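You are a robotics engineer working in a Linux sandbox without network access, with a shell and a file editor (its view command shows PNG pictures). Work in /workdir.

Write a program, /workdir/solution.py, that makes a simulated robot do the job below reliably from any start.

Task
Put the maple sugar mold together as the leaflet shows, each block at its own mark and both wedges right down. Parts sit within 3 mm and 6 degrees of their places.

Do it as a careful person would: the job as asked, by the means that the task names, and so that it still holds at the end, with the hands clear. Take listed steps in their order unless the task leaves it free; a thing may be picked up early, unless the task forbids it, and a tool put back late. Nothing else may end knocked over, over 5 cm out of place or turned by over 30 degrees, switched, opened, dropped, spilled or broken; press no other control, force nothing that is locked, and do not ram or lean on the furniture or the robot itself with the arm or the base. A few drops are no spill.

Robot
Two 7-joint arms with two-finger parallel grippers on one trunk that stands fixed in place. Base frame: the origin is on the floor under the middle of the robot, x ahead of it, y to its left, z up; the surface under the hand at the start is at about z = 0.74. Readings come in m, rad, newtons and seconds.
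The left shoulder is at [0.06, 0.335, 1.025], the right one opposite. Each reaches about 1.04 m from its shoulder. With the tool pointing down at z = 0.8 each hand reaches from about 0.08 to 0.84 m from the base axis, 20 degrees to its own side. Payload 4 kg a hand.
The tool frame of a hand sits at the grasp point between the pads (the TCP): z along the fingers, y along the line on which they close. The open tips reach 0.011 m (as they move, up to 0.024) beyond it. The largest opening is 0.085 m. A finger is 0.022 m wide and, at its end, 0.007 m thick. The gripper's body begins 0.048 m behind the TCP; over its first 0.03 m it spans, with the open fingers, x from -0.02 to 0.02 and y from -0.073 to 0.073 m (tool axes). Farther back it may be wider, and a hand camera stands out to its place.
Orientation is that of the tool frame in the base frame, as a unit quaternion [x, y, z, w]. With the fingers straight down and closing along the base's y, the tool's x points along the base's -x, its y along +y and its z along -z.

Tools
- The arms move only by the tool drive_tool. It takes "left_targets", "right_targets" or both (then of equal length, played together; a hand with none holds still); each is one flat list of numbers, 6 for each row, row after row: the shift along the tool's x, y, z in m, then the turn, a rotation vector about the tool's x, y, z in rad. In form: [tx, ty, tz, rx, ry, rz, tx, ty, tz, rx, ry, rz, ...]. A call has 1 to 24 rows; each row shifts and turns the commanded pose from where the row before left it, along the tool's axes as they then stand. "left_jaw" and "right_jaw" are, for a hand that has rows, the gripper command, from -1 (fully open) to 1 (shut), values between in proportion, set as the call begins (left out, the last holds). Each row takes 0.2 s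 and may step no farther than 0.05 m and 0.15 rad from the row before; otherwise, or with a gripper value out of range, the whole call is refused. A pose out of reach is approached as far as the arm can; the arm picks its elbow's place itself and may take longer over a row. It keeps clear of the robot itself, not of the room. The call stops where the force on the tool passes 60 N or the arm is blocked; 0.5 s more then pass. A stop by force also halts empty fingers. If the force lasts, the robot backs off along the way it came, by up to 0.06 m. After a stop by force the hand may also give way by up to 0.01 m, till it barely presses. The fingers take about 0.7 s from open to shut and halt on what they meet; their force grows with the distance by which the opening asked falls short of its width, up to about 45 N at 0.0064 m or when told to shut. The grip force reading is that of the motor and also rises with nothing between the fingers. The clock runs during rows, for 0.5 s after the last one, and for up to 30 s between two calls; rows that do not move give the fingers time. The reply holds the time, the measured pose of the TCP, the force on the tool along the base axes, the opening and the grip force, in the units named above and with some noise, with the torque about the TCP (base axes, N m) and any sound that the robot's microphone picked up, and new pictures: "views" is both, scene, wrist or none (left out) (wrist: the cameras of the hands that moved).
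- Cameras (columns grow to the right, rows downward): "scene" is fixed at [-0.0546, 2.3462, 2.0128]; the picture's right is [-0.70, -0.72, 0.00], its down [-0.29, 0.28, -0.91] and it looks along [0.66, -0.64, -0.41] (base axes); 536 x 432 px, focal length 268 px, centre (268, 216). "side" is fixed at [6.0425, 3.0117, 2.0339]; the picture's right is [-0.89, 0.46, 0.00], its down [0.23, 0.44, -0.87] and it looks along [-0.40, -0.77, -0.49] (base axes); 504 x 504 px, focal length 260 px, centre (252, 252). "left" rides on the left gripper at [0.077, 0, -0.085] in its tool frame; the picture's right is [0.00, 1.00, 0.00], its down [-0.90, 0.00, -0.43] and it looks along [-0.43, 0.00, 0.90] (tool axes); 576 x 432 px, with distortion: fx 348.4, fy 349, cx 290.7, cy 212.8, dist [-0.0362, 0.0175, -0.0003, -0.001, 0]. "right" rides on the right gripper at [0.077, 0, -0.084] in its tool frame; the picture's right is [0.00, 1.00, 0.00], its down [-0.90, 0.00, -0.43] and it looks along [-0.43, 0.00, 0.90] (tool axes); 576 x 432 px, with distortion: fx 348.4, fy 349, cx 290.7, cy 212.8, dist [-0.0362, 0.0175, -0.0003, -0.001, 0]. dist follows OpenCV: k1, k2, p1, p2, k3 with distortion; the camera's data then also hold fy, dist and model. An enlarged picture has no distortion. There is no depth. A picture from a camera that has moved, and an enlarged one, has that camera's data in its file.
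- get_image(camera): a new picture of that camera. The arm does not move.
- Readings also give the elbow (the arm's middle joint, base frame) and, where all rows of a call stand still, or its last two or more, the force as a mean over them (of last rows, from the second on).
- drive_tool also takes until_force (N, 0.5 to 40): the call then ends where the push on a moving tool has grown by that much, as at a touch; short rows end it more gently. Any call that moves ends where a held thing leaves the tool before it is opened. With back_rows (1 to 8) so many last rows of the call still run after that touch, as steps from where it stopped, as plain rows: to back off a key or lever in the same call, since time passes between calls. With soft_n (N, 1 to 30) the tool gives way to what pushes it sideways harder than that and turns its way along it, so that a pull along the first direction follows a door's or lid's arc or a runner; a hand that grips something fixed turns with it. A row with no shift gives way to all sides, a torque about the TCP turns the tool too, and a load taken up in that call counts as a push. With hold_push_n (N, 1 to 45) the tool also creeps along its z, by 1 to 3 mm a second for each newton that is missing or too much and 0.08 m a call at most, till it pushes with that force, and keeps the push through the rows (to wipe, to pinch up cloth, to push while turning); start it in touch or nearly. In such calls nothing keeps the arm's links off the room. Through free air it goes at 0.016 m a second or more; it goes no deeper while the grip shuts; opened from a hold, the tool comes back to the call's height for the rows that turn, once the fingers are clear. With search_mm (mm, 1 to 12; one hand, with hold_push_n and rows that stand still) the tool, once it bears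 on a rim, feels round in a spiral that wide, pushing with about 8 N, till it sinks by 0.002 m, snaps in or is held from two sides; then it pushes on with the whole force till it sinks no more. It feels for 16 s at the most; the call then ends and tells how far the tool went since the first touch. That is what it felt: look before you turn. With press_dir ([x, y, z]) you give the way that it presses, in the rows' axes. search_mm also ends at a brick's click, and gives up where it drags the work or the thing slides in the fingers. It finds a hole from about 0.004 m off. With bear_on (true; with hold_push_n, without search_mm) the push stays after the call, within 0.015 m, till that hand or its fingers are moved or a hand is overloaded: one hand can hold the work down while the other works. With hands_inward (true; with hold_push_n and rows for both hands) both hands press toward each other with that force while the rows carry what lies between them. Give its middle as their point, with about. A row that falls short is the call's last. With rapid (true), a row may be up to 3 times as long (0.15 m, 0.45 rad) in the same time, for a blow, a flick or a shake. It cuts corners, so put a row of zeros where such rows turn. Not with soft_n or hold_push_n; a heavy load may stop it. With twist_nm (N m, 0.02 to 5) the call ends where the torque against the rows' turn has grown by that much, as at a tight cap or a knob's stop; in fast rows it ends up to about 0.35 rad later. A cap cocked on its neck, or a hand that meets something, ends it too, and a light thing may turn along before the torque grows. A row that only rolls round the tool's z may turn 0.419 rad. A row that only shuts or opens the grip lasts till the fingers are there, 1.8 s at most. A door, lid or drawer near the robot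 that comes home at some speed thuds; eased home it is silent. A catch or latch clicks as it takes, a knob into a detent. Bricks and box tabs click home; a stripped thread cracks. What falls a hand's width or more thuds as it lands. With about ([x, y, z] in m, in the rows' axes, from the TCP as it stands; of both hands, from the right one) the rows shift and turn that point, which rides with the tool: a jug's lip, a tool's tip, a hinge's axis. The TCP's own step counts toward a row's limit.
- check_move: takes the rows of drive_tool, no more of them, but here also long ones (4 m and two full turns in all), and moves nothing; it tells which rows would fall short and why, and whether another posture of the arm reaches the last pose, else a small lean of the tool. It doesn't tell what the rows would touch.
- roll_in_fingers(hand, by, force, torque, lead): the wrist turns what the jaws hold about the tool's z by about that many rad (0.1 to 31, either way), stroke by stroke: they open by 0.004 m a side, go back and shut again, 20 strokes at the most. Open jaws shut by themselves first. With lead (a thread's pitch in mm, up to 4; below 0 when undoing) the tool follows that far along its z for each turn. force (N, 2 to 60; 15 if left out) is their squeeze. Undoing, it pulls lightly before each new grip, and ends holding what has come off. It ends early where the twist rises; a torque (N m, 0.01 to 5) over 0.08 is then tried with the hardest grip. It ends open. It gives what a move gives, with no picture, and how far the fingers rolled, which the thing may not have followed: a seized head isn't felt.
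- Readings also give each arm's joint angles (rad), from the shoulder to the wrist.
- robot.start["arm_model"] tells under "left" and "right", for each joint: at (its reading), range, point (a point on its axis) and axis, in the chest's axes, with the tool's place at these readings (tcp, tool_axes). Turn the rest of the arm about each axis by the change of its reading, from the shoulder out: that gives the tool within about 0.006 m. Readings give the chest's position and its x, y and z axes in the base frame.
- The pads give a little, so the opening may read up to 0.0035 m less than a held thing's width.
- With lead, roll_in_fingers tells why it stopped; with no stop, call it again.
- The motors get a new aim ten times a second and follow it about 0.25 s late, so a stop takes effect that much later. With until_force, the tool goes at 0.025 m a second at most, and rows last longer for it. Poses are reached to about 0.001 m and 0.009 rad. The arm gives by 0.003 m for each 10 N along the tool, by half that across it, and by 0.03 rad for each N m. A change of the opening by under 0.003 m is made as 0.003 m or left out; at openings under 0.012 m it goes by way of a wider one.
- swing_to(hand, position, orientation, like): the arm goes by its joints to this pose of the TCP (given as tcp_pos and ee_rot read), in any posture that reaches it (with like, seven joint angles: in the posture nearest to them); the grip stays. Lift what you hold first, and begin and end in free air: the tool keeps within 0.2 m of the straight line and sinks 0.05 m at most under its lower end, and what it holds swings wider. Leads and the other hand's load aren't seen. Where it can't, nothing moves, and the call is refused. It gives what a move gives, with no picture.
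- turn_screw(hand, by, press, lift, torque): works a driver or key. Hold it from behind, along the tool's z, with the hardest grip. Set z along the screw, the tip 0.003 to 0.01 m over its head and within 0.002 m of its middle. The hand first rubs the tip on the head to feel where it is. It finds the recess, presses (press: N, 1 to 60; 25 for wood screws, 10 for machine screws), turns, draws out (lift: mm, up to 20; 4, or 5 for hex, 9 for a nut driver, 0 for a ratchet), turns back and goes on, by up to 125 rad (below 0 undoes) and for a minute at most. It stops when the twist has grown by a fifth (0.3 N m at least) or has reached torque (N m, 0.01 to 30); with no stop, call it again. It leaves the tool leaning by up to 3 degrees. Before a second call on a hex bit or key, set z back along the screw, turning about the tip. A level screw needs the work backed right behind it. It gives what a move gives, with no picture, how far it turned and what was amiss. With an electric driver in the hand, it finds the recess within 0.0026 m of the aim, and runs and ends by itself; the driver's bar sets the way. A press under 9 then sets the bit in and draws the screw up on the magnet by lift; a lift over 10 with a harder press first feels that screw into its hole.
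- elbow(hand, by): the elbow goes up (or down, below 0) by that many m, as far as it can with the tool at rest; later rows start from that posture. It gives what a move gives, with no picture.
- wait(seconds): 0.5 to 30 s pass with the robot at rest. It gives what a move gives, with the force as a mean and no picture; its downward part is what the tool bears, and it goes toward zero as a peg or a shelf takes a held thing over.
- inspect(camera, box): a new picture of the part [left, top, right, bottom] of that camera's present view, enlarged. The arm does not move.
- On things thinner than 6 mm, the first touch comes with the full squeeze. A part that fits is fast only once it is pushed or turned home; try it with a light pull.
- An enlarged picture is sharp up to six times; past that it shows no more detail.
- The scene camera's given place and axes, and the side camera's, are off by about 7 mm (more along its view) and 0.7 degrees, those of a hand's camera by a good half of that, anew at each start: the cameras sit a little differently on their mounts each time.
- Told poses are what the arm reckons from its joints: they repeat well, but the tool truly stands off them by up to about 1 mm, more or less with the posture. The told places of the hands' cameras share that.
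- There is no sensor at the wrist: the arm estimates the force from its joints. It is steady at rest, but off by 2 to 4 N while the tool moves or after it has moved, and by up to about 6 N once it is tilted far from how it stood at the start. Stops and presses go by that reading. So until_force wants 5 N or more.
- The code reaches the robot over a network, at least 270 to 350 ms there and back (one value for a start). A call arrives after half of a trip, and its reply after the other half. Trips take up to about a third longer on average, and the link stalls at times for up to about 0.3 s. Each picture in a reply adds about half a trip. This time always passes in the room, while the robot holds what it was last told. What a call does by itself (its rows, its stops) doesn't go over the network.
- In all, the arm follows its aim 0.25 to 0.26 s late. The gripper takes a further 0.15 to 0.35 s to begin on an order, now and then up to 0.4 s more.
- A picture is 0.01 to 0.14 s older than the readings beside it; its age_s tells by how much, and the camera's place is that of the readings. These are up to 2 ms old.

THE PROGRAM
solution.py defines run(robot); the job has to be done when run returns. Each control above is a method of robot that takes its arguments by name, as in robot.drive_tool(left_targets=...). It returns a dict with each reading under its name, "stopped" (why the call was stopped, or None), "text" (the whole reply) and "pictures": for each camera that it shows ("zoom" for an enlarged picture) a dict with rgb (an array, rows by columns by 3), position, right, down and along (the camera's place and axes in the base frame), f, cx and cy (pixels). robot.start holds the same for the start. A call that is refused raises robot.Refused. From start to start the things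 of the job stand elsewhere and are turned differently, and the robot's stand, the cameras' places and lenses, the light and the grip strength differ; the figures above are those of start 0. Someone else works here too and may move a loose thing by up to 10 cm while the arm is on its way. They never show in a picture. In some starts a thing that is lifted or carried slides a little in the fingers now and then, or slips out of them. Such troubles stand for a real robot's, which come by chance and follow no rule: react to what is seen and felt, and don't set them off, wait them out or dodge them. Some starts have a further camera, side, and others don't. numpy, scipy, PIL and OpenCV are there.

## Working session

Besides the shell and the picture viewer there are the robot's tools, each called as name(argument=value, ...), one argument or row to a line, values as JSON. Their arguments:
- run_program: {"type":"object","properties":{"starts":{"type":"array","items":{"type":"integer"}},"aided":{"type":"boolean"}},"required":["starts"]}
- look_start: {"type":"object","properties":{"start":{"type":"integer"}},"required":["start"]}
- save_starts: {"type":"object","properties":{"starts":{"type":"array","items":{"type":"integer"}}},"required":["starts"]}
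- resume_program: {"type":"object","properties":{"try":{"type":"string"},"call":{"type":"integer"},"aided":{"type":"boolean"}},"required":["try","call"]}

Start 0 reads:
t: 0.0
left_tcp_pos: [0.4925, 0.2305, 1.0427]
left_ee_rot: [0.0, 1.0, 0.002, 0.0]
left_wrist_force: [0.0, 0.0, 0.0]
left_ft_torque: [0.0, 0.0, 0.0]
left_finger_gap: 0.0853
left_grasp_force: 0.0
left_joint angles: [-0.063, 0.367, -0.419, 1.452, 0.154, 1.356, 2.777]
left_elbow: [0.2081, 0.345, 1.419]
right_tcp_pos: [0.5551, -0.2911, 0.9844]
right_ee_rot: [0.0, 1.0, 0.0, 0.0]
right_wrist_force: [0.0, 0.0, 0.0]
right_ft_torque: [0.0, 0.0, 0.0]
right_finger_gap: 0.0853
right_grasp_force: 0.2
right_joint angles: [-0.489, 0.728, -1.082, 1.382, 0.639, 1.403, 2.555]
right_elbow: [0.299, -0.4671, 1.3428]
chest position: [0.0001, -0.0, 1.0249]
chest axes: [[1.0, -0.0002, 0.0], [0.0002, 1.0, 0.0], [0.0, 0.0, 1.0]]
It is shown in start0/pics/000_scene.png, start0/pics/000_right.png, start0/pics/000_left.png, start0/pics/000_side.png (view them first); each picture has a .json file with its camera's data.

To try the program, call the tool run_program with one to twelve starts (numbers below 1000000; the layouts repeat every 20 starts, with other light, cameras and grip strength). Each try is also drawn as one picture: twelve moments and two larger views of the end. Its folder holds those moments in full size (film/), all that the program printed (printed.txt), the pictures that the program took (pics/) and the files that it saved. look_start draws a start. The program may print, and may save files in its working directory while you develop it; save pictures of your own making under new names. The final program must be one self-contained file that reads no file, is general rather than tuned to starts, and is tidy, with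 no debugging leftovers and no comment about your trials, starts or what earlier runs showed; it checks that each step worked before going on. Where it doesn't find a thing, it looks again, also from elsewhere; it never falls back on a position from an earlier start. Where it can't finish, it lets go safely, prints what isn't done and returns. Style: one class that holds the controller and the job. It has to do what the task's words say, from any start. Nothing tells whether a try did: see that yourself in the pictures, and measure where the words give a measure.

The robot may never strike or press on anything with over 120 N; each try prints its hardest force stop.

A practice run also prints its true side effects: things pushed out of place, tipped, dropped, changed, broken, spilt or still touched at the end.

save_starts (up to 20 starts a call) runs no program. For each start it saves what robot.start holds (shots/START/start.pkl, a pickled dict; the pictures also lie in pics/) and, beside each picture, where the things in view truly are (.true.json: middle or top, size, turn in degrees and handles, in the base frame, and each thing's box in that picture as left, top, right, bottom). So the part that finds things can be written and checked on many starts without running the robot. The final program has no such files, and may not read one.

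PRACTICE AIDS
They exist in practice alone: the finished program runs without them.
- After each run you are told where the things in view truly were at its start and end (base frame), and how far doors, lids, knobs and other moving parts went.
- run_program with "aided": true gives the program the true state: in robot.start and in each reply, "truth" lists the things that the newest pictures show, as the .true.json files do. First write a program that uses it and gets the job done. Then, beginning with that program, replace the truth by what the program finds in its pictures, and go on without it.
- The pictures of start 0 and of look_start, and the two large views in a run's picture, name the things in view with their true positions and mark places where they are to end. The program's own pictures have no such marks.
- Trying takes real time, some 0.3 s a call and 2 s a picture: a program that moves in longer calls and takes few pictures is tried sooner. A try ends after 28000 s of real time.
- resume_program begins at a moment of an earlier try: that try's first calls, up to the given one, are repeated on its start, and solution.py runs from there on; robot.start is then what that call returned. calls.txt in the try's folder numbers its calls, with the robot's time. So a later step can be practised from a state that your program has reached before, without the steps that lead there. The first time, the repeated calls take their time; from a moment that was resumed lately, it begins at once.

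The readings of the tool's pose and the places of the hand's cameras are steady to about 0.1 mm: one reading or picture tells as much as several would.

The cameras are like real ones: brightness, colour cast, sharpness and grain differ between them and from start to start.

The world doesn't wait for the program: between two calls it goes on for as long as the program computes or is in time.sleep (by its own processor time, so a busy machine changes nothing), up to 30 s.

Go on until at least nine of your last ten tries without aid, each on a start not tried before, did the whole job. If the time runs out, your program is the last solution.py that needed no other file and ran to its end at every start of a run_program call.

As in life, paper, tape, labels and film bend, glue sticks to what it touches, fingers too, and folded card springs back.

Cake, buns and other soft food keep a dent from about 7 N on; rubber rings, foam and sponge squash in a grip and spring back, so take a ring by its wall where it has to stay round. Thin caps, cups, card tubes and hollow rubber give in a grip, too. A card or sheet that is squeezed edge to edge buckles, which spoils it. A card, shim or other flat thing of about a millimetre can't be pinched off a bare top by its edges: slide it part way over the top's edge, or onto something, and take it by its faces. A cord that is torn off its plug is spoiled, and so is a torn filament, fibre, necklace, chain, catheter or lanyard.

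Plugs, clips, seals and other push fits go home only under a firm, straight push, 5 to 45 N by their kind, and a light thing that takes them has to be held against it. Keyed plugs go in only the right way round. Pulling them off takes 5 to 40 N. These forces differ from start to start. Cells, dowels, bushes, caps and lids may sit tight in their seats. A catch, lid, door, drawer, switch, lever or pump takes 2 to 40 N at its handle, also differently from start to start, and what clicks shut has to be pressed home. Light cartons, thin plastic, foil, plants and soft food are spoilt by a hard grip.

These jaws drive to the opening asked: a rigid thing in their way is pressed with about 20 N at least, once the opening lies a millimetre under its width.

```bash
cd /workdir; ls -laR . | head -50; cat start0/pics/*.json; nproc; free -g; python3 -c "import cv2, scipy, numpy, sys; print(cv2.__version__, scipy.__version__, numpy.__version__, sys.version)"
```

```text
.:
total 16
drwxr-xr-x  4 agent agent 4096 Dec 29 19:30 .
drwxr-xr-x 22 root  root  4096 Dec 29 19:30 ..
drwxr-xr-x  2 agent agent 4096 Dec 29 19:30 pics
drwxr-xr-x  3 agent agent 4096 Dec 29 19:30 start0

./pics:
total 8
drwxr-xr-x 2 agent agent 4096 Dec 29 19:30 .
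drwxr-xr-x 4 agent agent 4096 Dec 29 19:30 ..

./start0:
total 12
drwxr-xr-x 3 agent agent 4096 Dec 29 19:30 .
drwxr-xr-x 4 agent agent 4096 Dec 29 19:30 ..
drwxr-xr-x 2 agent agent 4096 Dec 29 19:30 pics

./start0/pics:
total 1532
drwxr-xr-x 2 agent agent   4096 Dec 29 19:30 .
drwxr-xr-x 3 agent agent   4096 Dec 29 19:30 ..
-rw-r--r-- 1 agent agent    271 Jan  1  1970 000_left.json
-rw-r--r-- 1 agent agent 336498 Jan  1  1970 000_left.png
-rw-r--r-- 1 agent agent    275 Jan  1  1970 000_right.json
-rw-r--r-- 1 agent agent 313052 Jan  1  1970 000_right.png
-rw-r--r-- 1 agent agent    197 Jan  1  1970 000_scene.json
-rw-r--r-- 1 agent agent 406282 Jan  1  1970 000_scene.png
-rw-r--r-- 1 agent agent    198 Jan  1  1970 000_side.json
-rw-r--r-- 1 agent agent 476991 Jan  1  1970 000_side.png
{"position": [0.4143, 0.2308, 1.1265], "right": [-0.0001, 1.0, 0.0027], "down": [0.9029, -0.0011, 0.43], "along": [0.43, 0.0025, -0.9028], "f": 348.4, "cx": 290.7, "cy": 212.8, "fy": 349.0, "dist": [-0.0362, 0.0175, -0.0003, -0.001, 0], "model": "radial", "age_s": 0.037}{"position": [0.4779, -0.2907, 1.0675], "right": [-0.0012, 1.0, -0.0007], "down": [0.903, 0.0013, 0.4297], "along": [0.4297, -0.0001, -0.903], "f": 348.4, "cx": 290.7, "cy": 212.8, "fy": 349.0, "dist": [-0.0362, 0.0175, -0.0003, -0.001, 0], "model": "radial", "age_s": 0.042}{"position": [-0.0546, 2.3462, 2.0128], "right": [-0.6952, -0.7188, 0.0], "down": [-0.2916, 0.282, -0.914], "along": [0.657, -0.6355, -0.4056], "f": 268.0, "cx": 268.0, "cy": 216.0, "age_s": 0.057}{"position": [6.0425, 3.0117, 2.0339], "right": [-0.8872, 0.4613, 0.0], "down": [0.2275, 0.4376, -0.8699], "along": [-0.4013, -0.7718, -0.4932], "f": 259.7, "cx": 252.0, "cy": 252.0, "age_s": 0.091}2
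               total        used        free      shared  buff/cache   available
Mem:               3           0           3           0           0           3
Swap:              0           0           0
4.12.0 1.16.1 2.3.5 3.13.15 (main, Aug  5 2026, 12:25:43) [GCC 15.3.0]
```

View /workdir/start0/pics/000_scene.png

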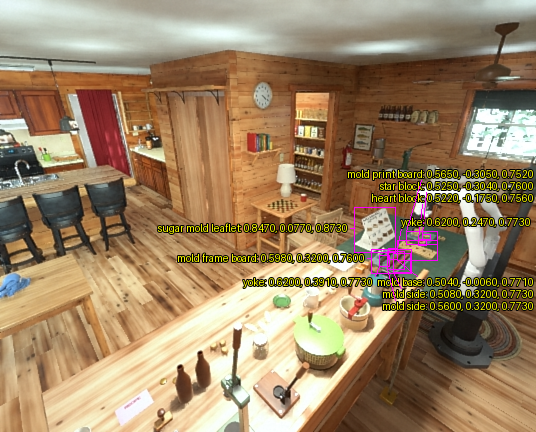

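View /workdir/start0/pics/000_right.png

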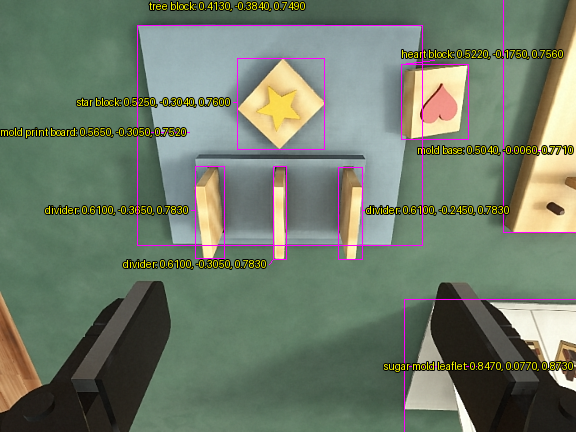

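View /workdir/start0/pics/000_left.png

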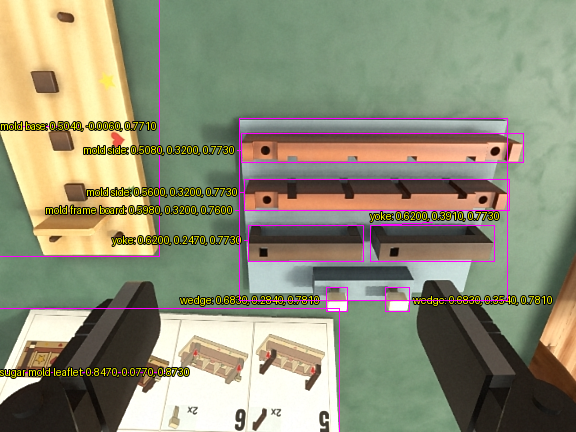

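View /workdir/start0/pics/000_side.png

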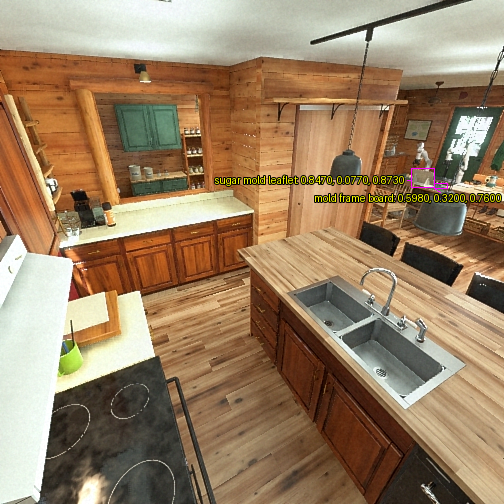

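save_starts(
  starts=[0,1,2,3,4,5,6,7,8,9,10,11,12,13,14,15,16,17,18,19],
)

```text
shots/0: start.pkl, pics/000_scene.true.json, pics/000_right.true.json, pics/000_left.true.json, pics/000_side.true.json
shots/1: start.pkl, pics/000_scene.true.json, pics/000_right.true.json, pics/000_left.true.json, pics/000_side.true.json
shots/2: start.pkl, pics/000_scene.true.json, pics/000_right.true.json, pics/000_left.true.json, pics/000_side.true.json
shots/3: start.pkl, pics/000_scene.true.json, pics/000_right.true.json, pics/000_left.true.json, pics/000_side.true.json
shots/4: start.pkl, pics/000_scene.true.json, pics/000_right.true.json, pics/000_left.true.json, pics/000_side.true.json
shots/5: start.pkl, pics/000_scene.true.json, pics/000_right.true.json, pics/000_left.true.json, pics/000_side.true.json
shots/6: start.pkl, pics/000_scene.true.json, pics/000_right.true.json, pics/000_left.true.json, pics/000_side.true.json
shots/7: start.pkl, pics/000_scene.true.json, pics/000_right.true.json, pics/000_left.true.json, pics/000_side.true.json
shots/8: start.pkl, pics/000_scene.true.json, pics/000_right.true.json, pics/000_left.true.json, pics/000_side.true.json
shots/9: start.pkl, pics/000_scene.true.json, pics/000_right.true.json, pics/000_left.true.json, pics/000_side.true.json
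shots/10: start.pkl, pics/000_scene.true.json, pics/000_right.true.json, pics/000_left.true.json, pics/000_side.true.json
shots/11: start.pkl, pics/000_scene.true.json, pics/000_right.true.json, pics/000_left.true.json, pics/000_side.true.json
shots/12: start.pkl, pics/000_scene.true.json, pics/000_right.true.json, pics/000_left.true.json, pics/000_side.true.json
shots/13: start.pkl, pics/000_scene.true.json, pics/000_right.true.json, pics/000_left.true.json, pics/000_side.true.json
shots/14: start.pkl, pics/000_scene.true.json, pics/000_right.true.json, pics/000_left.true.json, pics/000_side.true.json
shots/15: start.pkl, pics/000_scene.true.json, pics/000_right.true.json, pics/000_left.true.json, pics/000_side.true.json
shots/16: start.pkl, pics/000_scene.true.json, pics/000_right.true.json, pics/000_left.true.json, pics/000_side.true.json
shots/17: start.pkl, pics/000_scene.true.json, pics/000_right.true.json, pics/000_left.true.json, pics/000_side.true.json
shots/18: start.pkl, pics/000_scene.true.json, pics/000_right.true.json, pics/000_left.true.json, pics/000_side.true.json
shots/19: start.pkl, pics/000_scene.true.json, pics/000_right.true.json, pics/000_left.true.json, pics/000_side.true.json
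```

```bash
cd /workdir; ls shots/0 shots/0/pics; cat shots/0/pics/000_scene.true.json; echo; cat shots/0/pics/000_left.true.json; echo; cat shots/0/pics/000_right.true.json; python3 -c "
import pickle
d=pickle.load(open('shots/0/start.pkl','rb'))
for k,v in d.items():
    if k!='pictures': print(k, v)
for k,v in d['pictures'].items(): print(k, {a:b for a,b in v.items() if a!='rgb'})
"
```

```text
shots/0:
pics
start.pkl

shots/0/pics:
000_left.json
000_left.png
000_left.true.json
000_right.json
000_right.png
000_right.true.json
000_scene.json
000_scene.png
000_scene.true.json
000_side.json
000_side.png
000_side.true.json
{"time_s": 0.0, "things": [{"name": "mold base", "centre": [0.504, -0.006, 0.771], "size": [0.286, 0.138, 0.063], "yaw": -180.0, "tilt": 0, "foot_top_z": [0.74, 0.803], "box": [397, 240, 437, 260]}, {"name": "tree block", "centre": [0.413, -0.384, 0.749], "size": [0.048, 0.054, 0.019], "yaw": 95.0, "tilt": 0, "foot_top_z": [0.74, 0.759]}, {"name": "heart block", "centre": [0.522, -0.175, 0.756], "size": [0.048, 0.054, 0.019], "yaw": -85.0, "tilt": 15, "foot_top_z": [0.74, 0.772], "box": [418, 239, 426, 245]}, {"name": "star block", "centre": [0.525, -0.304, 0.76], "size": [0.048, 0.054, 0.019], "yaw": 45.0, "tilt": 0, "foot_top_z": [0.751, 0.77], "box": [422, 234, 430, 239]}, {"name": "divider", "centre": [0.61, -0.245, 0.783], "size": [0.008, 0.065, 0.06], "yaw": -90.0, "tilt": 0, "foot_top_z": [0.753, 0.813]}, {"name": "divider", "centre": [0.61, -0.305, 0.783], "size": [0.008, 0.065, 0.06], "yaw": -90.0, "tilt": 0, "foot_top_z": [0.753, 0.813]}, {"name": "divider", "centre": [0.61, -0.365, 0.783], "size": [0.008, 0.065, 0.06], "yaw": -90.0, "tilt": 0, "foot_top_z": [0.753, 0.813]}, {"name": "mold side", "centre": [0.508, 0.32, 0.773], "size": [0.27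, 0.018, 0.045], "yaw": -90.0, "tilt": 0, "foot_top_z": [0.751, 0.796], "box": [393, 253, 410, 272]}, {"name": "yoke", "centre": [0.62, 0.391, 0.773], "size": [0.022, 0.126, 0.044], "yaw": 0.0, "tilt": 0, "foot_top_z": [0.751, 0.795], "box": [379, 255, 389, 266]}, {"name": "wedge", "centre": [0.683, 0.354, 0.781], "size": [0.022, 0.014, 0.058], "yaw": -90.0, "tilt": 0, "foot_top_z": [0.752, 0.81]}, {"name": "mold side", "centre": [0.56, 0.32, 0.773], "size": [0.27, 0.018, 0.045], "yaw": 90.0, "tilt": 0, "foot_top_z": [0.751, 0.796], "box": [387, 251, 404, 269]}, {"name": "yoke", "centre": [0.62, 0.247, 0.773], "size": [0.022, 0.126, 0.044], "yaw": 0.0, "tilt": 0, "foot_top_z": [0.751, 0.795], "box": [388, 248, 397, 259]}, {"name": "wedge", "centre": [0.683, 0.284, 0.781], "size": [0.022, 0.014, 0.058], "yaw": -90.0, "tilt": 0, "foot_top_z": [0.752, 0.81]}, {"name": "mold print board", "centre": [0.565, -0.305, 0.752], "size": [0.225, 0.2, 0.025], "yaw": -90.0, "tilt": 0, "foot_top_z": [0.74, 0.765], "box": [406, 231, 437, 244]}, {"name": "mold frame board", "centre": [0.598, 0.32, 0.76], "size": [0.285, 0.225, 0.041], "yaw": -90.0, "tilt": 0, "foot_top_z": [0.74, 0.781], "box": [371, 249, 411, 273]}, {"name": "sugar mold leaflet", "centre": [0.847, 0.077, 0.873], "size": [0.42, 0.193, 0.265], "yaw": -92.0, "tilt": 0, "foot_top_z": [0.74, 1.005], "box": [354, 207, 395, 252]}]}
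{"time_s": 0.0, "things": [{"name": "mold base", "centre": [0.504, -0.006, 0.771], "size": [0.286, 0.138, 0.063], "yaw": -180.0, "tilt": 0, "foot_top_z": [0.74, 0.803], "box": [-2, -9, 159, 256]}, {"name": "tree block", "centre": [0.413, -0.384, 0.749], "size": [0.048, 0.054, 0.019], "yaw": 95.0, "tilt": 0, "foot_top_z": [0.74, 0.759]}, {"name": "heart block", "centre": [0.522, -0.175, 0.756], "size": [0.048, 0.054, 0.019], "yaw": -85.0, "tilt": 15, "foot_top_z": [0.74, 0.772]}, {"name": "star block", "centre": [0.525, -0.304, 0.76], "size": [0.048, 0.054, 0.019], "yaw": 45.0, "tilt": 0, "foot_top_z": [0.751, 0.77]}, {"name": "divider", "centre": [0.61, -0.245, 0.783], "size": [0.008, 0.065, 0.06], "yaw": -90.0, "tilt": 0, "foot_top_z": [0.753, 0.813]}, {"name": "divider", "centre": [0.61, -0.305, 0.783], "size": [0.008, 0.065, 0.06], "yaw": -90.0, "tilt": 0, "foot_top_z": [0.753, 0.813]}, {"name": "divider", "centre": [0.61, -0.365, 0.783], "size": [0.008, 0.065, 0.06], "yaw": -90.0, "tilt": 0, "foot_top_z": [0.753, 0.813]}, {"name": "mold side", "centre": [0.508, 0.32, 0.773], "size": [0.27, 0.018, 0.045], "yaw": -90.0, "tilt": 0, "foot_top_z": [0.751, 0.796], "box": [241, 133, 523, 162]}, {"name": "yoke", "centre": [0.62, 0.391, 0.773], "size": [0.022, 0.126, 0.044], "yaw": 0.0, "tilt": 0, "foot_top_z": [0.751, 0.795], "box": [370, 225, 494, 261]}, {"name": "wedge", "centre": [0.683, 0.354, 0.781], "size": [0.022, 0.014, 0.058], "yaw": -90.0, "tilt": 0, "foot_top_z": [0.752, 0.81], "box": [385, 287, 409, 311]}, {"name": "mold side", "centre": [0.56, 0.32, 0.773], "size": [0.27, 0.018, 0.045], "yaw": 90.0, "tilt": 0, "foot_top_z": [0.751, 0.796], "box": [244, 179, 509, 210]}, {"name": "yoke", "centre": [0.62, 0.247, 0.773], "size": [0.022, 0.126, 0.044], "yaw": 0.0, "tilt":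 0, "foot_top_z": [0.751, 0.795], "box": [248, 225, 363, 261]}, {"name": "wedge", "centre": [0.683, 0.284, 0.781], "size": [0.022, 0.014, 0.058], "yaw": -90.0, "tilt": 0, "foot_top_z": [0.752, 0.81], "box": [326, 287, 347, 311]}, {"name": "mold print board", "centre": [0.565, -0.305, 0.752], "size": [0.225, 0.2, 0.025], "yaw": -90.0, "tilt": 0, "foot_top_z": [0.74, 0.765]}, {"name": "mold frame board", "centre": [0.598, 0.32, 0.76], "size": [0.285, 0.225, 0.041], "yaw": -90.0, "tilt": 0, "foot_top_z": [0.74, 0.781], "box": [239, 118, 507, 300]}, {"name": "sugar mold leaflet", "centre": [0.847, 0.077, 0.873], "size": [0.42, 0.193, 0.265], "yaw": -92.0, "tilt": 0, "foot_top_z": [0.74, 1.005], "box": [-2, 308, 339, 435]}]}
{"time_s": 0.0, "things": [{"name": "mold base", "centre": [0.504, -0.006, 0.771], "size": [0.286, 0.138, 0.063], "yaw": -180.0, "tilt": 0, "foot_top_z": [0.74, 0.803], "box": [503, -8, 582, 232]}, {"name": "tree block", "centre": [0.413, -0.384, 0.749], "size": [0.048, 0.054, 0.019], "yaw": 95.0, "tilt": 0, "foot_top_z": [0.74, 0.759], "box": [149, -9, 170, -7]}, {"name": "heart block", "centre": [0.522, -0.175, 0.756], "size": [0.048, 0.054, 0.019], "yaw": -85.0, "tilt": 15, "foot_top_z": [0.74, 0.772], "box": [401, 64, 468, 139]}, {"name": "star block", "centre": [0.525, -0.304, 0.76], "size": [0.048, 0.054, 0.019], "yaw": 45.0, "tilt": 0, "foot_top_z": [0.751, 0.77], "box": [237, 58, 324, 149]}, {"name": "divider", "centre": [0.61, -0.245, 0.783], "size": [0.008, 0.065, 0.06], "yaw": -90.0, "tilt": 0, "foot_top_z": [0.753, 0.813], "box": [338, 167, 362, 259]}, {"name": "divider", "centre": [0.61, -0.305, 0.783], "size": [0.008, 0.065, 0.06], "yaw": -90.0, "tilt": 0, "foot_top_z": [0.753, 0.813], "box": [273, 166, 286, 259]}, {"name": "divider", "centre":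 [0.61, -0.365, 0.783], "size": [0.008, 0.065, 0.06], "yaw": -90.0, "tilt": 0, "foot_top_z": [0.753, 0.813], "box": [195, 166, 224, 258]}, {"name": "mold side", "centre": [0.508, 0.32, 0.773], "size": [0.27, 0.018, 0.045], "yaw": -90.0, "tilt": 0, "foot_top_z": [0.751, 0.796]}, {"name": "yoke", "centre": [0.62, 0.391, 0.773], "size": [0.022, 0.126, 0.044], "yaw": 0.0, "tilt": 0, "foot_top_z": [0.751, 0.795]}, {"name": "wedge", "centre": [0.683, 0.354, 0.781], "size": [0.022, 0.014, 0.058], "yaw": -90.0, "tilt": 0, "foot_top_z": [0.752, 0.81]}, {"name": "mold side", "centre": [0.56, 0.32, 0.773], "size": [0.27, 0.018, 0.045], "yaw": 90.0, "tilt": 0, "foot_top_z": [0.751, 0.796]}, {"name": "yoke", "centre": [0.62, 0.247, 0.773], "size": [0.022, 0.126, 0.044], "yaw": 0.0, "tilt": 0, "foot_top_z": [0.751, 0.795]}, {"name": "wedge", "centre": [0.683, 0.284, 0.781], "size": [0.022, 0.014, 0.058], "yaw": -90.0, "tilt": 0, "foot_top_z": [0.752, 0.81]}, {"name": "mold print board", "centre": [0.565, -0.305, 0.752], "size": [0.225, 0.2, 0.025], "yaw": -90.0, "tilt": 0, "foot_top_z": [0.74, 0.765], "box": [137, 25, 422, 245]}, {"name": "mold frame board", "centre": [0.598, 0.32, 0.76], "size": [0.285, 0.225, 0.041], "yaw": -90.0, "tilt": 0, "foot_top_z": [0.74, 0.781]}, {"name": "sugar mold leaflet", "centre": [0.847, 0.077, 0.873], "size": [0.42, 0.193, 0.265], "yaw": -92.0, "tilt": 0, "foot_top_z": [0.74, 1.005], "box": [404, 299, 582, 434]}]}stopped None
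text t: 0.0
left_tcp_pos: [0.4925, 0.2305, 1.0427]
left_ee_rot: [0.0, 1.0, 0.002, 0.0]
left_wrist_force: [0.0, 0.0, 0.0]
left_ft_torque: [0.0, 0.0, 0.0]
left_finger_gap: 0.0853
left_grasp_force: 0.0
left_joint angles: [-0.063, 0.367, -0.419, 1.452, 0.154, 1.356, 2.777]
left_elbow: [0.2081, 0.345, 1.419]
right_tcp_pos: [0.5551, -0.2911, 0.9844]
right_ee_rot: [0.0, 1.0, 0.0, 0.0]
right_wrist_force: [0.0, 0.0, 0.0]
right_ft_torque: [0.0, 0.0, 0.0]
right_finger_gap: 0.0853
right_grasp_force: 0.2
right_joint angles: [-0.489, 0.728, -1.082, 1.382, 0.639, 1.403, 2.555]
right_elbow: [0.299, -0.4671, 1.3428]
chest position: [0.0001, -0.0, 1.0249]
chest axes: [[1.0, -0.0002, 0.0], [0.0002, 1.0, 0.0], [0.0, 0.0, 1.0]]
t 0.0
left_tcp_pos [0.4925, 0.2305, 1.0427]
left_ee_rot [0.0, 1.0, 0.002, 0.0]
left_wrist_force [0.0, 0.0, 0.0]
left_ft_torque [0.0, 0.0, 0.0]
left_finger_gap 0.0853
left_grasp_force 0.0
left_joint angles [-0.063, 0.367, -0.419, 1.452, 0.154, 1.356, 2.777]
left_elbow [0.2081, 0.345, 1.419]
right_tcp_pos [0.5551, -0.2911, 0.9844]
right_ee_rot [0.0, 1.0, 0.0, 0.0]
right_wrist_force [0.0, 0.0, 0.0]
right_ft_torque [0.0, 0.0, 0.0]
right_finger_gap 0.0853
right_grasp_force 0.2
right_joint angles [-0.489, 0.728, -1.082, 1.382, 0.639, 1.403, 2.555]
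right_elbow [0.299, -0.4671, 1.3428]
chest position [0.0001, -0.0, 1.0249]
chest axes [[1.0, -0.0002, 0.0], [0.0002, 1.0, 0.0], [0.0, 0.0, 1.0]]
arm_model {'left': {'at': [-0.06283, 0.36634, -0.41975, 1.45142, 0.15341, 1.35612, 2.77734], 'range': [[-3.05433, 3.05433], [-2.19911, 2.19911], [-3.05433, 3.05433], [0.03491, 2.53073], [-3.05433, 3.05433], [-2.04204, 2.04204], [-3.05433, 3.05433]], 'point': [[0.06, 0.33, -0.1284], [0.0597, 0.3354, 0.0], [0.1345, 0.3465, 0.1964], [0.2076, 0.3452, 0.3938], [0.3958, 0.2668, 0.3502], [0.4925, 0.2297, 0.3275], [0.4925, 0.2301, 0.1601]], 'axis': [[0.0, 0.0, -1.0], [-0.0628, 0.998, 0.0], [0.3575, 0.0225, 0.9336], [0.3223, 0.9353, -0.146], [0.9129, -0.3479, -0.2136], [0.3568, 0.9342, 0.0034], [0.0006, 0.0034, -1.0]], 'slides': [False, False, False, False, False, False, False], 'tcp': [0.4926, 0.2306, 0.018], 'tool_axes': [[-1.0, 0.0006, -0.0005], [0.0006, 1.0, 0.0034], [0.0006, 0.0034, -1.0]]}, 'right': {'at': [-0.48922, 0.72815, -1.08228, 1.3823, 0.63862, 1.40272, 2.55551], 'range': [[-3.05433, 3.05433], [-2.19911, 2.19911], [-3.05433, 3.05433], [0.03491, 2.53073], [-3.05433, 3.05433], [-2.04204, 2.04204], [-3.05433, 3.05433]], 'point': [[0.06, -0.33, -0.1284], [0.0575, -0.3347, 0.0], [0.1781, -0.4062, 0.157], [0.2993, -0.4674, 0.3178], [0.4682, -0.3491, 0.2868], [0.5552, -0.2912, 0.2691], [0.5551, -0.291, 0.1016]], 'axis': [[0.0, 0.0, 1.0], [0.47, 0.8827, 0.0], [-0.5874, 0.3128, -0.7464], [-0.3612, 0.724, 0.5877], [-0.8214, -0.5453, 0.1669], [-0.5531, 0.8331, -0.0001], [-0.0003, -0.0001, 1.0]], 'slides': [False, False, False, False, False, False, False], 'tcp': [0.5552, -0.291, -0.0404], 'tool_axes': [[-1.0, 0.0, -0.0003], [0.0, 1.0, 0.0001], [0.0003, 0.0001, -1.0]]}}
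scene {'position': array([-0.0546,  2.3462,  2.0128]), 'right': array([-0.6952, -0.7188,  0.    ]), 'down': array([-0.2916,  0.282 , -0.914 ]), 'along': array([ 0.657 , -0.6355, -0.4056]), 'f': 268.0, 'cx': 268.0, 'cy': 216.0, 'age_s': 0.057}
right {'position': array([ 0.4779, -0.2907,  1.0675]), 'right': array([-1.2e-03,  1.0e+00, -7.0e-04]), 'down': array([0.903 , 0.0013, 0.4297]), 'along': array([ 4.297e-01, -1.000e-04, -9.030e-01]), 'f': 348.4, 'cx': 290.7, 'cy': 212.8, 'fy': 349.0, 'dist': array([-0.0362,  0.0175, -0.0003, -0.001 ,  0.    ]), 'model': 'radial', 'age_s': 0.042}
left {'position': array([0.4143, 0.2308, 1.1265]), 'right': array([-1.0e-04,  1.0e+00,  2.7e-03]), 'down': array([ 0.9029, -0.0011,  0.43  ]), 'along': array([ 0.43  ,  0.0025, -0.9028]), 'f': 348.4, 'cx': 290.7, 'cy': 212.8, 'fy': 349.0, 'dist': array([-0.0362,  0.0175, -0.0003, -0.001 ,  0.    ]), 'model': 'radial', 'age_s': 0.037}
side {'position': array([6.0425, 3.0117, 2.0339]), 'right': array([-0.8872,  0.4613,  0.    ]), 'down': array([ 0.2275,  0.4376, -0.8699]), 'along': array([-0.4013, -0.7718, -0.4932]), 'f': 259.7, 'cx': 252.0, 'cy': 252.0, 'age_s': 0.091}
```

```bash
cd /workdir; cat > dump.py <<'E'
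import json,pickle,glob,sys
for s in range(20):
    d=pickle.load(open(f'shots/{s}/start.pkl','rb'))
    T={}
    best=[]
    for f in glob.glob(f'shots/{s}/pics/*.true.json'):
        t=json.load(open(f))['things']
        if len(t)>len(best): best=t
    print('START',s,d['left_tcp_pos'],d['right_tcp_pos'],d['left_ee_rot'],d['chest position'],list(d['pictures']),d['pictures']['left']['rgb'].shape,d['pictures']['left']['f'])
    for t in best:
        print('   ',t['name'],t['centre'],t['size'],t['yaw'],t['tilt'],t['foot_top_z'],{k:v for k,v in t.items() if k not in('name','centre','size','yaw','tilt','foot_top_z','box')} or '')
E
python3 dump.py | head -120
```

```text
START 0 [0.4925, 0.2305, 1.0427] [0.5551, -0.2911, 0.9844] [0.0, 1.0, 0.002, 0.0] [0.0001, -0.0, 1.0249] ['scene', 'right', 'left', 'side'] (432, 576, 3) 348.4
    mold base [0.504, -0.006, 0.771] [0.286, 0.138, 0.063] -180.0 0 [0.74, 0.803] 
    tree block [0.413, -0.384, 0.749] [0.048, 0.054, 0.019] 95.0 0 [0.74, 0.759] 
    heart block [0.522, -0.175, 0.756] [0.048, 0.054, 0.019] -85.0 15 [0.74, 0.772] 
    star block [0.525, -0.304, 0.76] [0.048, 0.054, 0.019] 45.0 0 [0.751, 0.77] 
    divider [0.61, -0.245, 0.783] [0.008, 0.065, 0.06] -90.0 0 [0.753, 0.813] 
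    divider [0.61, -0.305, 0.783] [0.008, 0.065, 0.06] -90.0 0 [0.753, 0.813] 
    divider [0.61, -0.365, 0.783] [0.008, 0.065, 0.06] -90.0 0 [0.753, 0.813] 
    mold side [0.508, 0.32, 0.773] [0.27, 0.018, 0.045] -90.0 0 [0.751, 0.796] 
    yoke [0.62, 0.391, 0.773] [0.022, 0.126, 0.044] 0.0 0 [0.751, 0.795] 
    wedge [0.683, 0.354, 0.781] [0.022, 0.014, 0.058] -90.0 0 [0.752, 0.81] 
    mold side [0.56, 0.32, 0.773] [0.27, 0.018, 0.045] 90.0 0 [0.751, 0.796] 
    yoke [0.62, 0.247, 0.773] [0.022, 0.126, 0.044] 0.0 0 [0.751, 0.795] 
    wedge [0.683, 0.284, 0.781] [0.022, 0.014, 0.058] -90.0 0 [0.752, 0.81] 
    mold print board [0.565, -0.305, 0.752] [0.225, 0.2, 0.025] -90.0 0 [0.74, 0.765] 
    mold frame board [0.598, 0.32, 0.76] [0.285, 0.225, 0.041] -90.0 0 [0.74, 0.781] 
    sugar mold leaflet [0.847, 0.077, 0.873] [0.42, 0.193, 0.265] -92.0 0 [0.74, 1.005] 
START 1 [0.5197, 0.1608, 1.0002] [0.4808, -0.2533, 1.033] [0.0, 1.0, -0.001, 0.0] [0.0001, -0.0, 1.0248] ['scene', 'right', 'left', 'side'] (432, 576, 3) 348.4
    mold base [0.618, -0.004, 0.771] [0.286, 0.138, 0.063] -84.0 0 [0.74, 0.803] 
    tree block [0.438, -0.325, 0.749] [0.048, 0.054, 0.019] 3.0 0 [0.74, 0.759] 
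    heart block [0.454, -0.191, 0.757] [0.048, 0.054, 0.019] -135.0 17 [0.74, 0.774] 
    star block [0.507, -0.305, 0.76] [0.048, 0.054, 0.019] -90.0 0 [0.751, 0.77] 
    divider [0.61, -0.245, 0.783] [0.008, 0.065, 0.06] -90.0 0 [0.753, 0.813] 
    divider [0.61, -0.305, 0.783] [0.008, 0.065, 0.06] -90.0 0 [0.753, 0.813] 
    divider [0.61, -0.365, 0.783] [0.008, 0.065, 0.06] -90.0 0 [0.753, 0.813] 
    mold side [0.506, 0.318, 0.773] [0.27, 0.018, 0.045] -89.0 0 [0.751, 0.796] 
    yoke [0.617, 0.391, 0.773] [0.022, 0.126, 0.044] 1.0 0 [0.751, 0.795] 
    wedge [0.681, 0.355, 0.781] [0.022, 0.014, 0.058] -89.0 0 [0.752, 0.81] 
    mold side [0.558, 0.319, 0.773] [0.27, 0.018, 0.045] 91.0 0 [0.751, 0.796] 
    yoke [0.619, 0.247, 0.773] [0.022, 0.126, 0.044] 1.0 0 [0.751, 0.795] 
    wedge [0.681, 0.285, 0.781] [0.022, 0.014, 0.058] -89.0 0 [0.752, 0.81] 
    mold print board [0.565, -0.305, 0.752] [0.225, 0.2, 0.025] -90.0 0 [0.74, 0.765] 
    mold frame board [0.596, 0.319, 0.76] [0.285, 0.225, 0.041] -89.0 0 [0.74, 0.781] 
    sugar mold leaflet [0.833, -0.091, 0.873] [0.42, 0.193, 0.265] -88.0 0 [0.74, 1.005] 
START 2 [0.4466, 0.1091, 1.0747] [0.4638, -0.284, 1.0777] [0.0, 1.0, 0.0, 0.0] [-0.0, -0.0001, 1.0248] ['scene', 'right', 'left', 'side'] (432, 576, 3) 348.4
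    mold base [0.583, -0.117, 0.771] [0.286, 0.138, 0.063] 179.0 0 [0.74, 0.803] 
    tree block [0.476, -0.469, 0.76] [0.048, 0.054, 0.019] 178.0 0 [0.751, 0.77] 
    heart block [0.516, -0.282, 0.757] [0.048, 0.054, 0.019] 90.0 20 [0.74, 0.774] 
    star block [0.507, -0.405, 0.76] [0.048, 0.054, 0.019] -90.0 0 [0.751, 0.77] 
    divider [0.61, -0.345, 0.783] [0.008, 0.065, 0.06] -90.0 0 [0.753, 0.813] 
    divider [0.61, -0.405, 0.783] [0.008, 0.065, 0.06] -90.0 0 [0.753, 0.813] 
    divider [0.61, -0.465, 0.783] [0.008, 0.065, 0.06] -90.0 0 [0.753, 0.813] 
    mold side [0.485, 0.2, 0.773] [0.27, 0.018, 0.045] -90.0 0 [0.751, 0.796] 
    yoke [0.62, 0.337, 0.768] [0.022, 0.126, 0.044] -43.0 5 [0.74, 0.796] 
    wedge [0.66, 0.235, 0.781] [0.022, 0.014, 0.058] -90.0 0 [0.752, 0.81] 
    mold side [0.537, 0.2, 0.773] [0.27, 0.018, 0.045] 90.0 0 [0.751, 0.796] 
    yoke [0.692, 0.076, 0.751] [0.022, 0.126, 0.044] -132.0 90 [0.74, 0.762] 
    wedge [0.66, 0.165, 0.781] [0.022, 0.014, 0.058] -90.0 0 [0.752, 0.81] 
    mold frame board [0.575, 0.2, 0.76] [0.285, 0.225, 0.041] -90.0 0 [0.74, 0.781] 
    mold print board [0.565, -0.405, 0.752] [0.225, 0.2, 0.025] -90.0 0 [0.74, 0.765] 
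START 3 [0.5342, 0.0997, 0.9842] [0.466, -0.279, 1.0747] [0.0, 1.0, 0.0, 0.0] [0.0002, 0.0001, 1.0248] ['scene', 'right', 'left', 'side'] (432, 576, 3) 348.4
    mold base [0.565, -0.118, 0.771] [0.286, 0.138, 0.063] -19.0 0 [0.74, 0.803] 
    tree block [0.47, -0.457, 0.749] [0.048, 0.054, 0.019] -126.0 0 [0.74, 0.759] 
    heart block [0.572, -0.318, 0.76] [0.048, 0.054, 0.019] -166.0 0 [0.751, 0.77] 
    star block [0.557, -0.405, 0.76] [0.048, 0.054, 0.019] -90.0 0 [0.751, 0.77] 
    divider [0.66, -0.345, 0.783] [0.008, 0.065, 0.06] -90.0 0 [0.753, 0.813] 
    divider [0.66, -0.405, 0.783] [0.008, 0.065, 0.06] -90.0 0 [0.753, 0.813] 
    divider [0.66, -0.465, 0.783] [0.008, 0.065, 0.06] -90.0 0 [0.753, 0.813] 
    mold side [0.552, 0.207, 0.773] [0.27, 0.018, 0.045] -88.0 0 [0.751, 0.796] 
    yoke [0.647, 0.313, 0.768] [0.022, 0.126, 0.044] -174.0 5 [0.74, 0.796] 
    wedge [0.725, 0.249, 0.781] [0.022, 0.014, 0.058] -88.0 0 [0.752, 0.81] 
    mold side [0.604, 0.209, 0.773] [0.27, 0.018, 0.045] 92.0 0 [0.751, 0.796] 
    yoke [0.666, 0.139, 0.773] [0.022, 0.126, 0.044] 2.0 0 [0.751, 0.795] 
    wedge [0.728, 0.179, 0.781] [0.022, 0.014, 0.058] -88.0 0 [0.752, 0.81] 
    mold frame board [0.642, 0.211, 0.76] [0.285, 0.225, 0.041] -88.0 0 [0.74, 0.781] 
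    mold print board [0.615, -0.405, 0.752] [0.225, 0.2, 0.025] -90.0 0 [0.74, 0.765] 
START 4 [0.4538, 0.2993, 1.0884] [0.5094, -0.1884, 1.0072] [0.0, 1.0, 0.0, 0.0] [-0.0, -0.0001, 1.0248] ['scene', 'right', 'left', 'side'] (432, 576, 3) 348.4
    mold base [0.734, 0.082, 0.771] [0.286, 0.138, 0.063] 89.0 0 [0.74, 0.803] 
    tree block [0.523, -0.265, 0.749] [0.048, 0.054, 0.019] 60.0 0 [0.74, 0.759] 
    heart block [0.566, -0.115, 0.76] [0.048, 0.054, 0.019] 158.0 0 [0.751, 0.77] 
    star block [0.607, -0.205, 0.76] [0.048, 0.054, 0.019] -90.0 0 [0.751, 0.77] 
    divider [0.71, -0.145, 0.783] [0.008, 0.065, 0.06] -90.0 0 [0.753, 0.813] 
    divider [0.71, -0.205, 0.783] [0.008, 0.065, 0.06] -90.0 0 [0.753, 0.813] 
    divider [0.71, -0.265, 0.783] [0.008, 0.065, 0.06] -90.0 0 [0.753, 0.813] 
    mold side [0.582, 0.403, 0.773] [0.27, 0.018, 0.045] -90.0 0 [0.751, 0.796] 
    yoke [0.753, 0.544, 0.768] [0.022, 0.126, 0.044] 34.0 5 [0.74, 0.796] 
    wedge [0.757, 0.436, 0.781] [0.022, 0.014, 0.058] -90.0 0 [0.752, 0.81] 
    mold side [0.634, 0.402, 0.773] [0.27, 0.018, 0.045] 90.0 0 [0.751, 0.796] 
    yoke [0.731, 0.278, 0.773] [0.022, 0.126, 0.044] 108.0 0 [0.751, 0.795] 
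    wedge [0.757, 0.366, 0.781] [0.022, 0.014, 0.058] -90.0 0 [0.752, 0.81] 
    mold print board [0.665, -0.205, 0.752] [0.225, 0.2, 0.025] -90.0 0 [0.74, 0.765] 
    mold frame board [0.672, 0.402, 0.76] [0.285, 0.225, 0.041] -90.0 0 [0.74, 0.781] 
START 5 [0.4259, 0.1728, 1.0709] [0.4889, -0.2358, 1.0379] [0.001, 1.0, 0.0, 0.0] [0.0001, 0.0, 1.0248] ['scene', 'right', 'left', 'side'] (432, 576, 3) 348.4
    mold base [0.571, -0.023, 0.771] [0.286, 0.138, 0.063] -121.0 0 [0.74, 0.803] 
    tree block [0.477, -0.336, 0.749] [0.048, 0.054, 0.019] -53.0 0 [0.74, 0.759] 
    heart block [0.557, -0.231, 0.76] [0.048, 0.054, 0.019] -90.0 0 [0.751, 0.77] 
    star block [0.557, -0.305, 0.76] [0.048, 0.054, 0.019] -90.0 0 [0.751, 0.77] 
    divider [0.66, -0.245, 0.783] [0.008, 0.065, 0.06] -90.0 0 [0.753, 0.813] 
    divider [0.66, -0.305, 0.783] [0.008, 0.065, 0.06] -90.0 0 [0.753, 0.813] 
    divider [0.66, -0.365, 0.783] [0.008, 0.065, 0.06] -90.0 0 [0.753, 0.813] 
    mold side [0.541, 0.339, 0.773] [0.27, 0.018, 0.045] -100.0 0 [0.751, 0.796] 
    yoke [0.739, 0.446, 0.768] [0.022, 0.126, 0.044] -34.0 5 [0.74, 0.796] 
    wedge [0.72, 0.343, 0.781] [0.022, 0.014, 0.058] -100.0 0 [0.752, 0.81] 
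    mold side [0.611, 0.433, 0.773] [0.27, 0.018, 0.045] 71.0 0 [0.751, 0.796] 
    yoke [0.639, 0.249, 0.773] [0.022, 0.126, 0.044] -10.0 0 [0.751, 0.795] 
    wedge [0.708, 0.275, 0.781] [0.022, 0.014, 0.058] -100.0 0 [0.752, 0.81] 
    mold print board [0.615, -0.305, 0.752] [0.225, 0.2, 0.025] -90.0 0 [0.74, 0.765] 
    mold frame board [0.63, 0.324, 0.76] [0.285, 0.225, 0.041] -100.0 0 [0.74, 0.781] 
START 6 [0.4865, 0.2427, 1.0049] [0.5043, -0.2041, 1.0034] [0.003, 1.0, 0.002, -0.001] [-0.0001, 0.0, 1.0248] ['scene', 'right', 'left', 'side'] (432, 576, 3) 348.4
    mold base [0.57, -0.019, 0.771] [0.286, 0.138, 0.063] 17.0 0 [0.74, 0.803] 
    tree block [0.465, -0.33, 0.749] [0.048, 0.054, 0.019] 5.0 0 [0.74, 0.759] 
    heart block [0.521, -0.218, 0.76] [0.048, 0.054, 0.019] 20.0 0 [0.751, 0.77] 
    star block [0.557, -0.305, 0.76] [0.048, 0.054, 0.019] -90.0 0 [0.751, 0.77] 
    divider [0.66, -0.245, 0.783] [0.008, 0.065, 0.06] -90.0 0 [0.753, 0.813] 
    divider [0.66, -0.305, 0.783] [0.008, 0.065, 0.06] -90.0 0 [0.753, 0.813] 
    divider [0.66, -0.365, 0.783] [0.008, 0.065, 0.06] -90.0 0 [0.753, 0.813] 
    mold side [0.56, 0.311, 0.773] [0.27, 0.018, 0.045] -93.0 0 [0.751, 0.796] 
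    yoke [0.676, 0.377, 0.773] [0.022, 0.126, 0.044] -3.0 0 [0.751, 0.795] 
    wedge [0.737, 0.337, 0.781] [0.022, 0.014, 0.058] -93.0 0 [0.752, 0.81] 
    mold side [0.637, 0.306, 0.773] [0.27, 0.018, 0.045] -94.0 0 [0.751, 0.796] 
    yoke [0.669, 0.233, 0.773] [0.022, 0.126, 0.044] -3.0 0 [0.751, 0.795] 
    wedge [0.734, 0.267, 0.781] [0.022, 0.014, 0.058] -93.0 0 [0.752, 0.81] 
    mold print board [0.615, -0.305, 0.752] [0.225, 0.2, 0.025] -90.0 0 [0.74, 0.765] 
    mold frame board [0.65, 0.306, 0.76] [0.285, 0.225, 0.041] -93.0 0 [0.74, 0.781] 
START 7 [0.5039, 0.2027, 0.993] [0.4945, -0.2258, 1.0095] [0.0, 1.0, 0.0, 0.0] [-0.0001, 0.0001, 1.0247] ['scene', 'right', 'left', 'side'] (432, 576, 3) 348.4
    mold base [0.566, -0.009, 0.771] [0.286, 0.138, 0.063] -19.0 0 [0.74, 0.803] 
    tree block [0.426, -0.399, 0.749] [0.048, 0.054, 0.019] -59.0 0 [0.74, 0.759] 
    heart block [0.485, -0.225, 0.759] [0.048, 0.054, 0.019] 155.0 17 [0.74, 0.777] 
    star block [0.488, -0.305, 0.759] [0.048, 0.054, 0.019] -9.0 21 [0.74, 0.777] 
    divider [0.638, -0.236, 0.783] [0.008, 0.065, 0.06] -89.0 0 [0.753, 0.813] Traceback (most recent call last):
  File "/workdir/dump.py", line 11, in <module>
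    print('   ',t['name'],t['centre'],t['size'],t['yaw'],t['tilt'],t['foot_top_z'],{k:v for k,v in t.items() if k not in('name','centre','size','yaw','tilt','foot_top_z','box')} or '')
    ~~~~~^^^^^^^^^^^^^^^^^^^^^^^^^^^^^^^^^^^^^^^^^^^^^^^^^^^^^^^^^^^^^^^^^^^^^^^^^^^^^^^^^^^^^^^^^^^^^^^^^^^^^^^^^^^^^^^^^^^^^^^^^^^^^^^^^^^^^^^^^^^^^^^^^^^^^^^^^^^^^^^^^^^^^^^^^^^^^^^
BrokenPipeError: [Errno 32] Broken pipe
```

```bash
cd /workdir; cat > dump.py <<'E'
import json,pickle,glob,sys
for s in range(7,20):
    d=pickle.load(open(f'shots/{s}/start.pkl','rb'))
    best=[]
    for f in glob.glob(f'shots/{s}/pics/*.true.json'):
        t=json.load(open(f))['things']
        if len(t)>len(best): best=t
    print('START',s,d['pictures']['left']['rgb'].shape,d['pictures']['left']['f'])
    print('  '+'; '.join('%s %d,%d,%d y%d%s'%(t['name'].replace('mold ','').replace(' block',''),*[round(1000*c) for c in t['centre']],t['yaw'],' T%d'%t['tilt'] if t['tilt'] else '') for t in best))
E
python3 dump.py; python3 - <<'E'
from PIL import Image
for k in range(2):
    W=Image.new('RGB',(4*432,5*324))
    for i in range(10):
        s=k*10+i
        for j,c in enumerate(['right','left']):
            im=Image.open(f'shots/{s}/pics/000_{c}.png').resize((432,324))
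            W.paste(im,((i%2)*864+j*432,(i//2)*324))
    W.save(f'pics/mont{k}.jpg',quality=88)
E
```

```text
START 7 (432, 576, 3) 348.4
  base 566,-9,771 y-19; tree 426,-399,749 y-59; heart 485,-225,759 y155 T17; star 488,-305,759 y-9 T21; divider 638,-236,783 y-89; divider 639,-296,783 y-89; divider 640,-356,783 y-89; side 497,299,773 y-90; yoke 690,429,762 y27; side 549,300,773 y90; yoke 609,228,773 y0; wedge 672,266,781 y-90; frame board 587,300,760 y-90; print board 594,-296,752 y-89; sugar leaflet 853,-111,873 y-90
START 8 (432, 576, 3) 348.4
  base 573,54,771 y-174; tree 553,-329,760 y-96; heart 568,-132,758 y-106 T17; star 547,-246,760 y-90; divider 678,-199,783 y-92; divider 676,-259,783 y-92; divider 674,-319,783 y-92; side 533,379,773 y-91; yoke 735,474,768 y117 T5; wedge 709,409,781 y-91; side 585,377,773 y89; yoke 676,224,768 y-43 T5; wedge 707,339,781 y-91; frame board 623,376,760 y-91; print board 631,-258,752 y-92
START 9 (432, 576, 3) 348.4
  base 669,-18,771 y163; tree 525,-383,749 y110; heart 553,-202,757 y96 T17; star 574,-273,760 y-114; divider 714,-237,783 y-85; divider 718,-296,783 y-85; divider 723,-356,783 y-85; side 580,309,773 y-92; yoke 743,432,768 y150 T5; wedge 757,337,781 y-92; side 632,307,773 y88; yoke 750,151,768 y-124 T5; wedge 754,267,781 y-92; frame board 670,305,760 y-92; print board 674,-300,752 y-85
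START 10 (432, 576, 3) 348.4
  base 669,-120,771 y24; tree 518,-456,755 y-59 T9; heart 605,-329,760 y-95; star 599,-402,760 y-95; divider 707,-351,783 y-95; divider 702,-411,783 y-95; divider 697,-471,783 y-95; side 582,319,773 y89; yoke 677,244,773 y-174; wedge 764,247,781 y-87; side 627,330,773 y95; yoke 708,102,773 y-97; wedge 768,177,781 y-87; print board 657,-407,752 y-95; frame board 681,208,760 y-87
START 11 (432, 576, 3) 348.4
  base 667,31,771 y103; tree 557,-329,760 y-90; heart 557,-181,760 y-90; star 529,-257,760 y-7; divider 660,-195,783 y-90; divider 660,-255,783 y-90; divider 660,-315,783 y-90; side 535,350,773 y-90; yoke 719,464,768 y-123 T5; side 584,379,773 y90; yoke 689,231,768 y-87 T5; wedge 710,315,781 y-90; print board 615,-255,752 y-90; frame board 625,350,760 y-90
START 12 (432, 576, 3) 348.4
  base 620,-34,771 y-11; tree 461,-334,749 y-117; heart 589,-199,760 y-65; star 559,-312,760 y-87; divider 658,-246,783 y-87; divider 662,-306,783 y-87; divider 665,-366,783 y-87; side 544,298,773 y-89; yoke 718,449,762 y-130; wedge 718,335,781 y-89; side 596,298,773 y91; yoke 703,195,768 y-106 T5; wedge 719,265,781 y-89; frame board 634,299,760 y-89; print board 617,-309,752 y-87; sugar leaflet 897,-149,873 y-88
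START 13 (432, 576, 3) 348.4
  base 539,-63,771 y26; tree 423,-433,755 y-126 T11; heart 501,-273,760 y-91; star 500,-347,760 y-91; divider 604,-288,783 y-91; divider 603,-348,783 y-91; divider 602,-408,783 y-91; side 480,251,773 y-91; yoke 635,375,768 y-131 T5; wedge 656,282,781 y-91; side 532,250,773 y89; yoke 628,142,773 y61; wedge 654,212,781 y-91; print board 558,-347,752 y-91; frame board 570,249,760 y-91
START 14 (432, 576, 3) 348.4
  base 667,-26,771 y145; tree 607,-381,760 y-90; heart 611,-210,760 y94; star 550,-297,757 y-3 T17; divider 709,-247,783 y-90; divider 710,-307,783 y-90; divider 710,-367,783 y-90; side 594,344,773 y-97; yoke 749,417,773 y101; wedge 772,359,781 y-97; side 646,338,773 y83; yoke 697,259,773 y-7; wedge 764,289,781 y-97; print board 665,-307,752 y-90; frame board 683,334,760 y-97
START 15 (432, 576, 3) 348.4
  base 534,-14,771 y13; tree 494,-387,760 y-82; heart 460,-220,760 y-129; star 483,-314,760 y-82; divider 577,-240,783 y-82; divider 585,-300,783 y-82; divider 594,-359,783 y-82; side 483,300,773 y-90; yoke 628,425,768 y-13 T5; wedge 658,336,781 y-90; side 535,300,773 y90; yoke 589,179,768 y166 T5; wedge 658,266,781 y-90; print board 541,-306,752 y-82; frame board 573,301,760 y-90
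START 16 (432, 576, 3) 348.4
  base 519,-13,771 y-97; tree 477,-397,760 y5; heart 469,-203,760 y88; star 453,-295,758 y-153 T15; divider 610,-245,783 y-90; divider 610,-305,783 y-90; divider 610,-365,783 y-90; side 485,300,773 y-90; yoke 676,438,768 y14 T5; wedge 660,335,781 y-90; side 537,300,773 y90; yoke 665,171,768 y173 T5; wedge 660,265,781 y-90; frame board 575,300,760 y-90; print board 565,-305,752 y-90; sugar leaflet 849,-116,873 y-77
START 17 (432, 576, 3) 348.4
  base 598,-75,771 y81; tree 507,-429,760 y-90; heart 507,-281,760 y-90; star 507,-355,760 y-90; divider 610,-295,783 y-90; divider 610,-355,783 y-90; divider 610,-415,783 y-90; side 493,338,773 y91; yoke 672,371,768 y104 T5; side 558,404,773 y89 T4; yoke 649,157,768 y104 T5; wedge 660,215,781 y-90; print board 565,-355,752 y-90; frame board 575,250,760 y-90; sugar leaflet 838,-129,873 y-83
START 18 (432, 576, 3) 348.4
  base 519,-66,771 y93; tree 463,-436,760 y-28; heart 489,-263,760 y118; star 495,-357,760 y-93; divider 600,-301,783 y-93; divider 598,-361,783 y-93; divider 595,-421,783 y-93; side 485,250,773 y-90; yoke 597,322,773 y0; wedge 660,285,781 y-90; side 537,250,773 y90; yoke 643,94,768 y-3 T5; wedge 660,215,781 y-90; print board 553,-359,752 y-93; frame board 575,250,760 y-90; sugar leaflet 837,-108,873 y-94
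START 19 (432, 576, 3) 348.4
  base 597,-128,771 y21; tree 482,-457,749 y179; heart 557,-331,760 y-90; star 589,-399,760 y-179; divider 660,-345,783 y-90; divider 660,-405,783 y-90; divider 660,-465,783 y-90; side 544,209,773 y-92; yoke 729,343,768 y103 T5; wedge 720,237,781 y-92; side 596,207,773 y88; yoke 669,72,768 y176 T5; wedge 718,167,781 y-92; frame board 634,205,760 y-92; print board 615,-405,752 y-90
```

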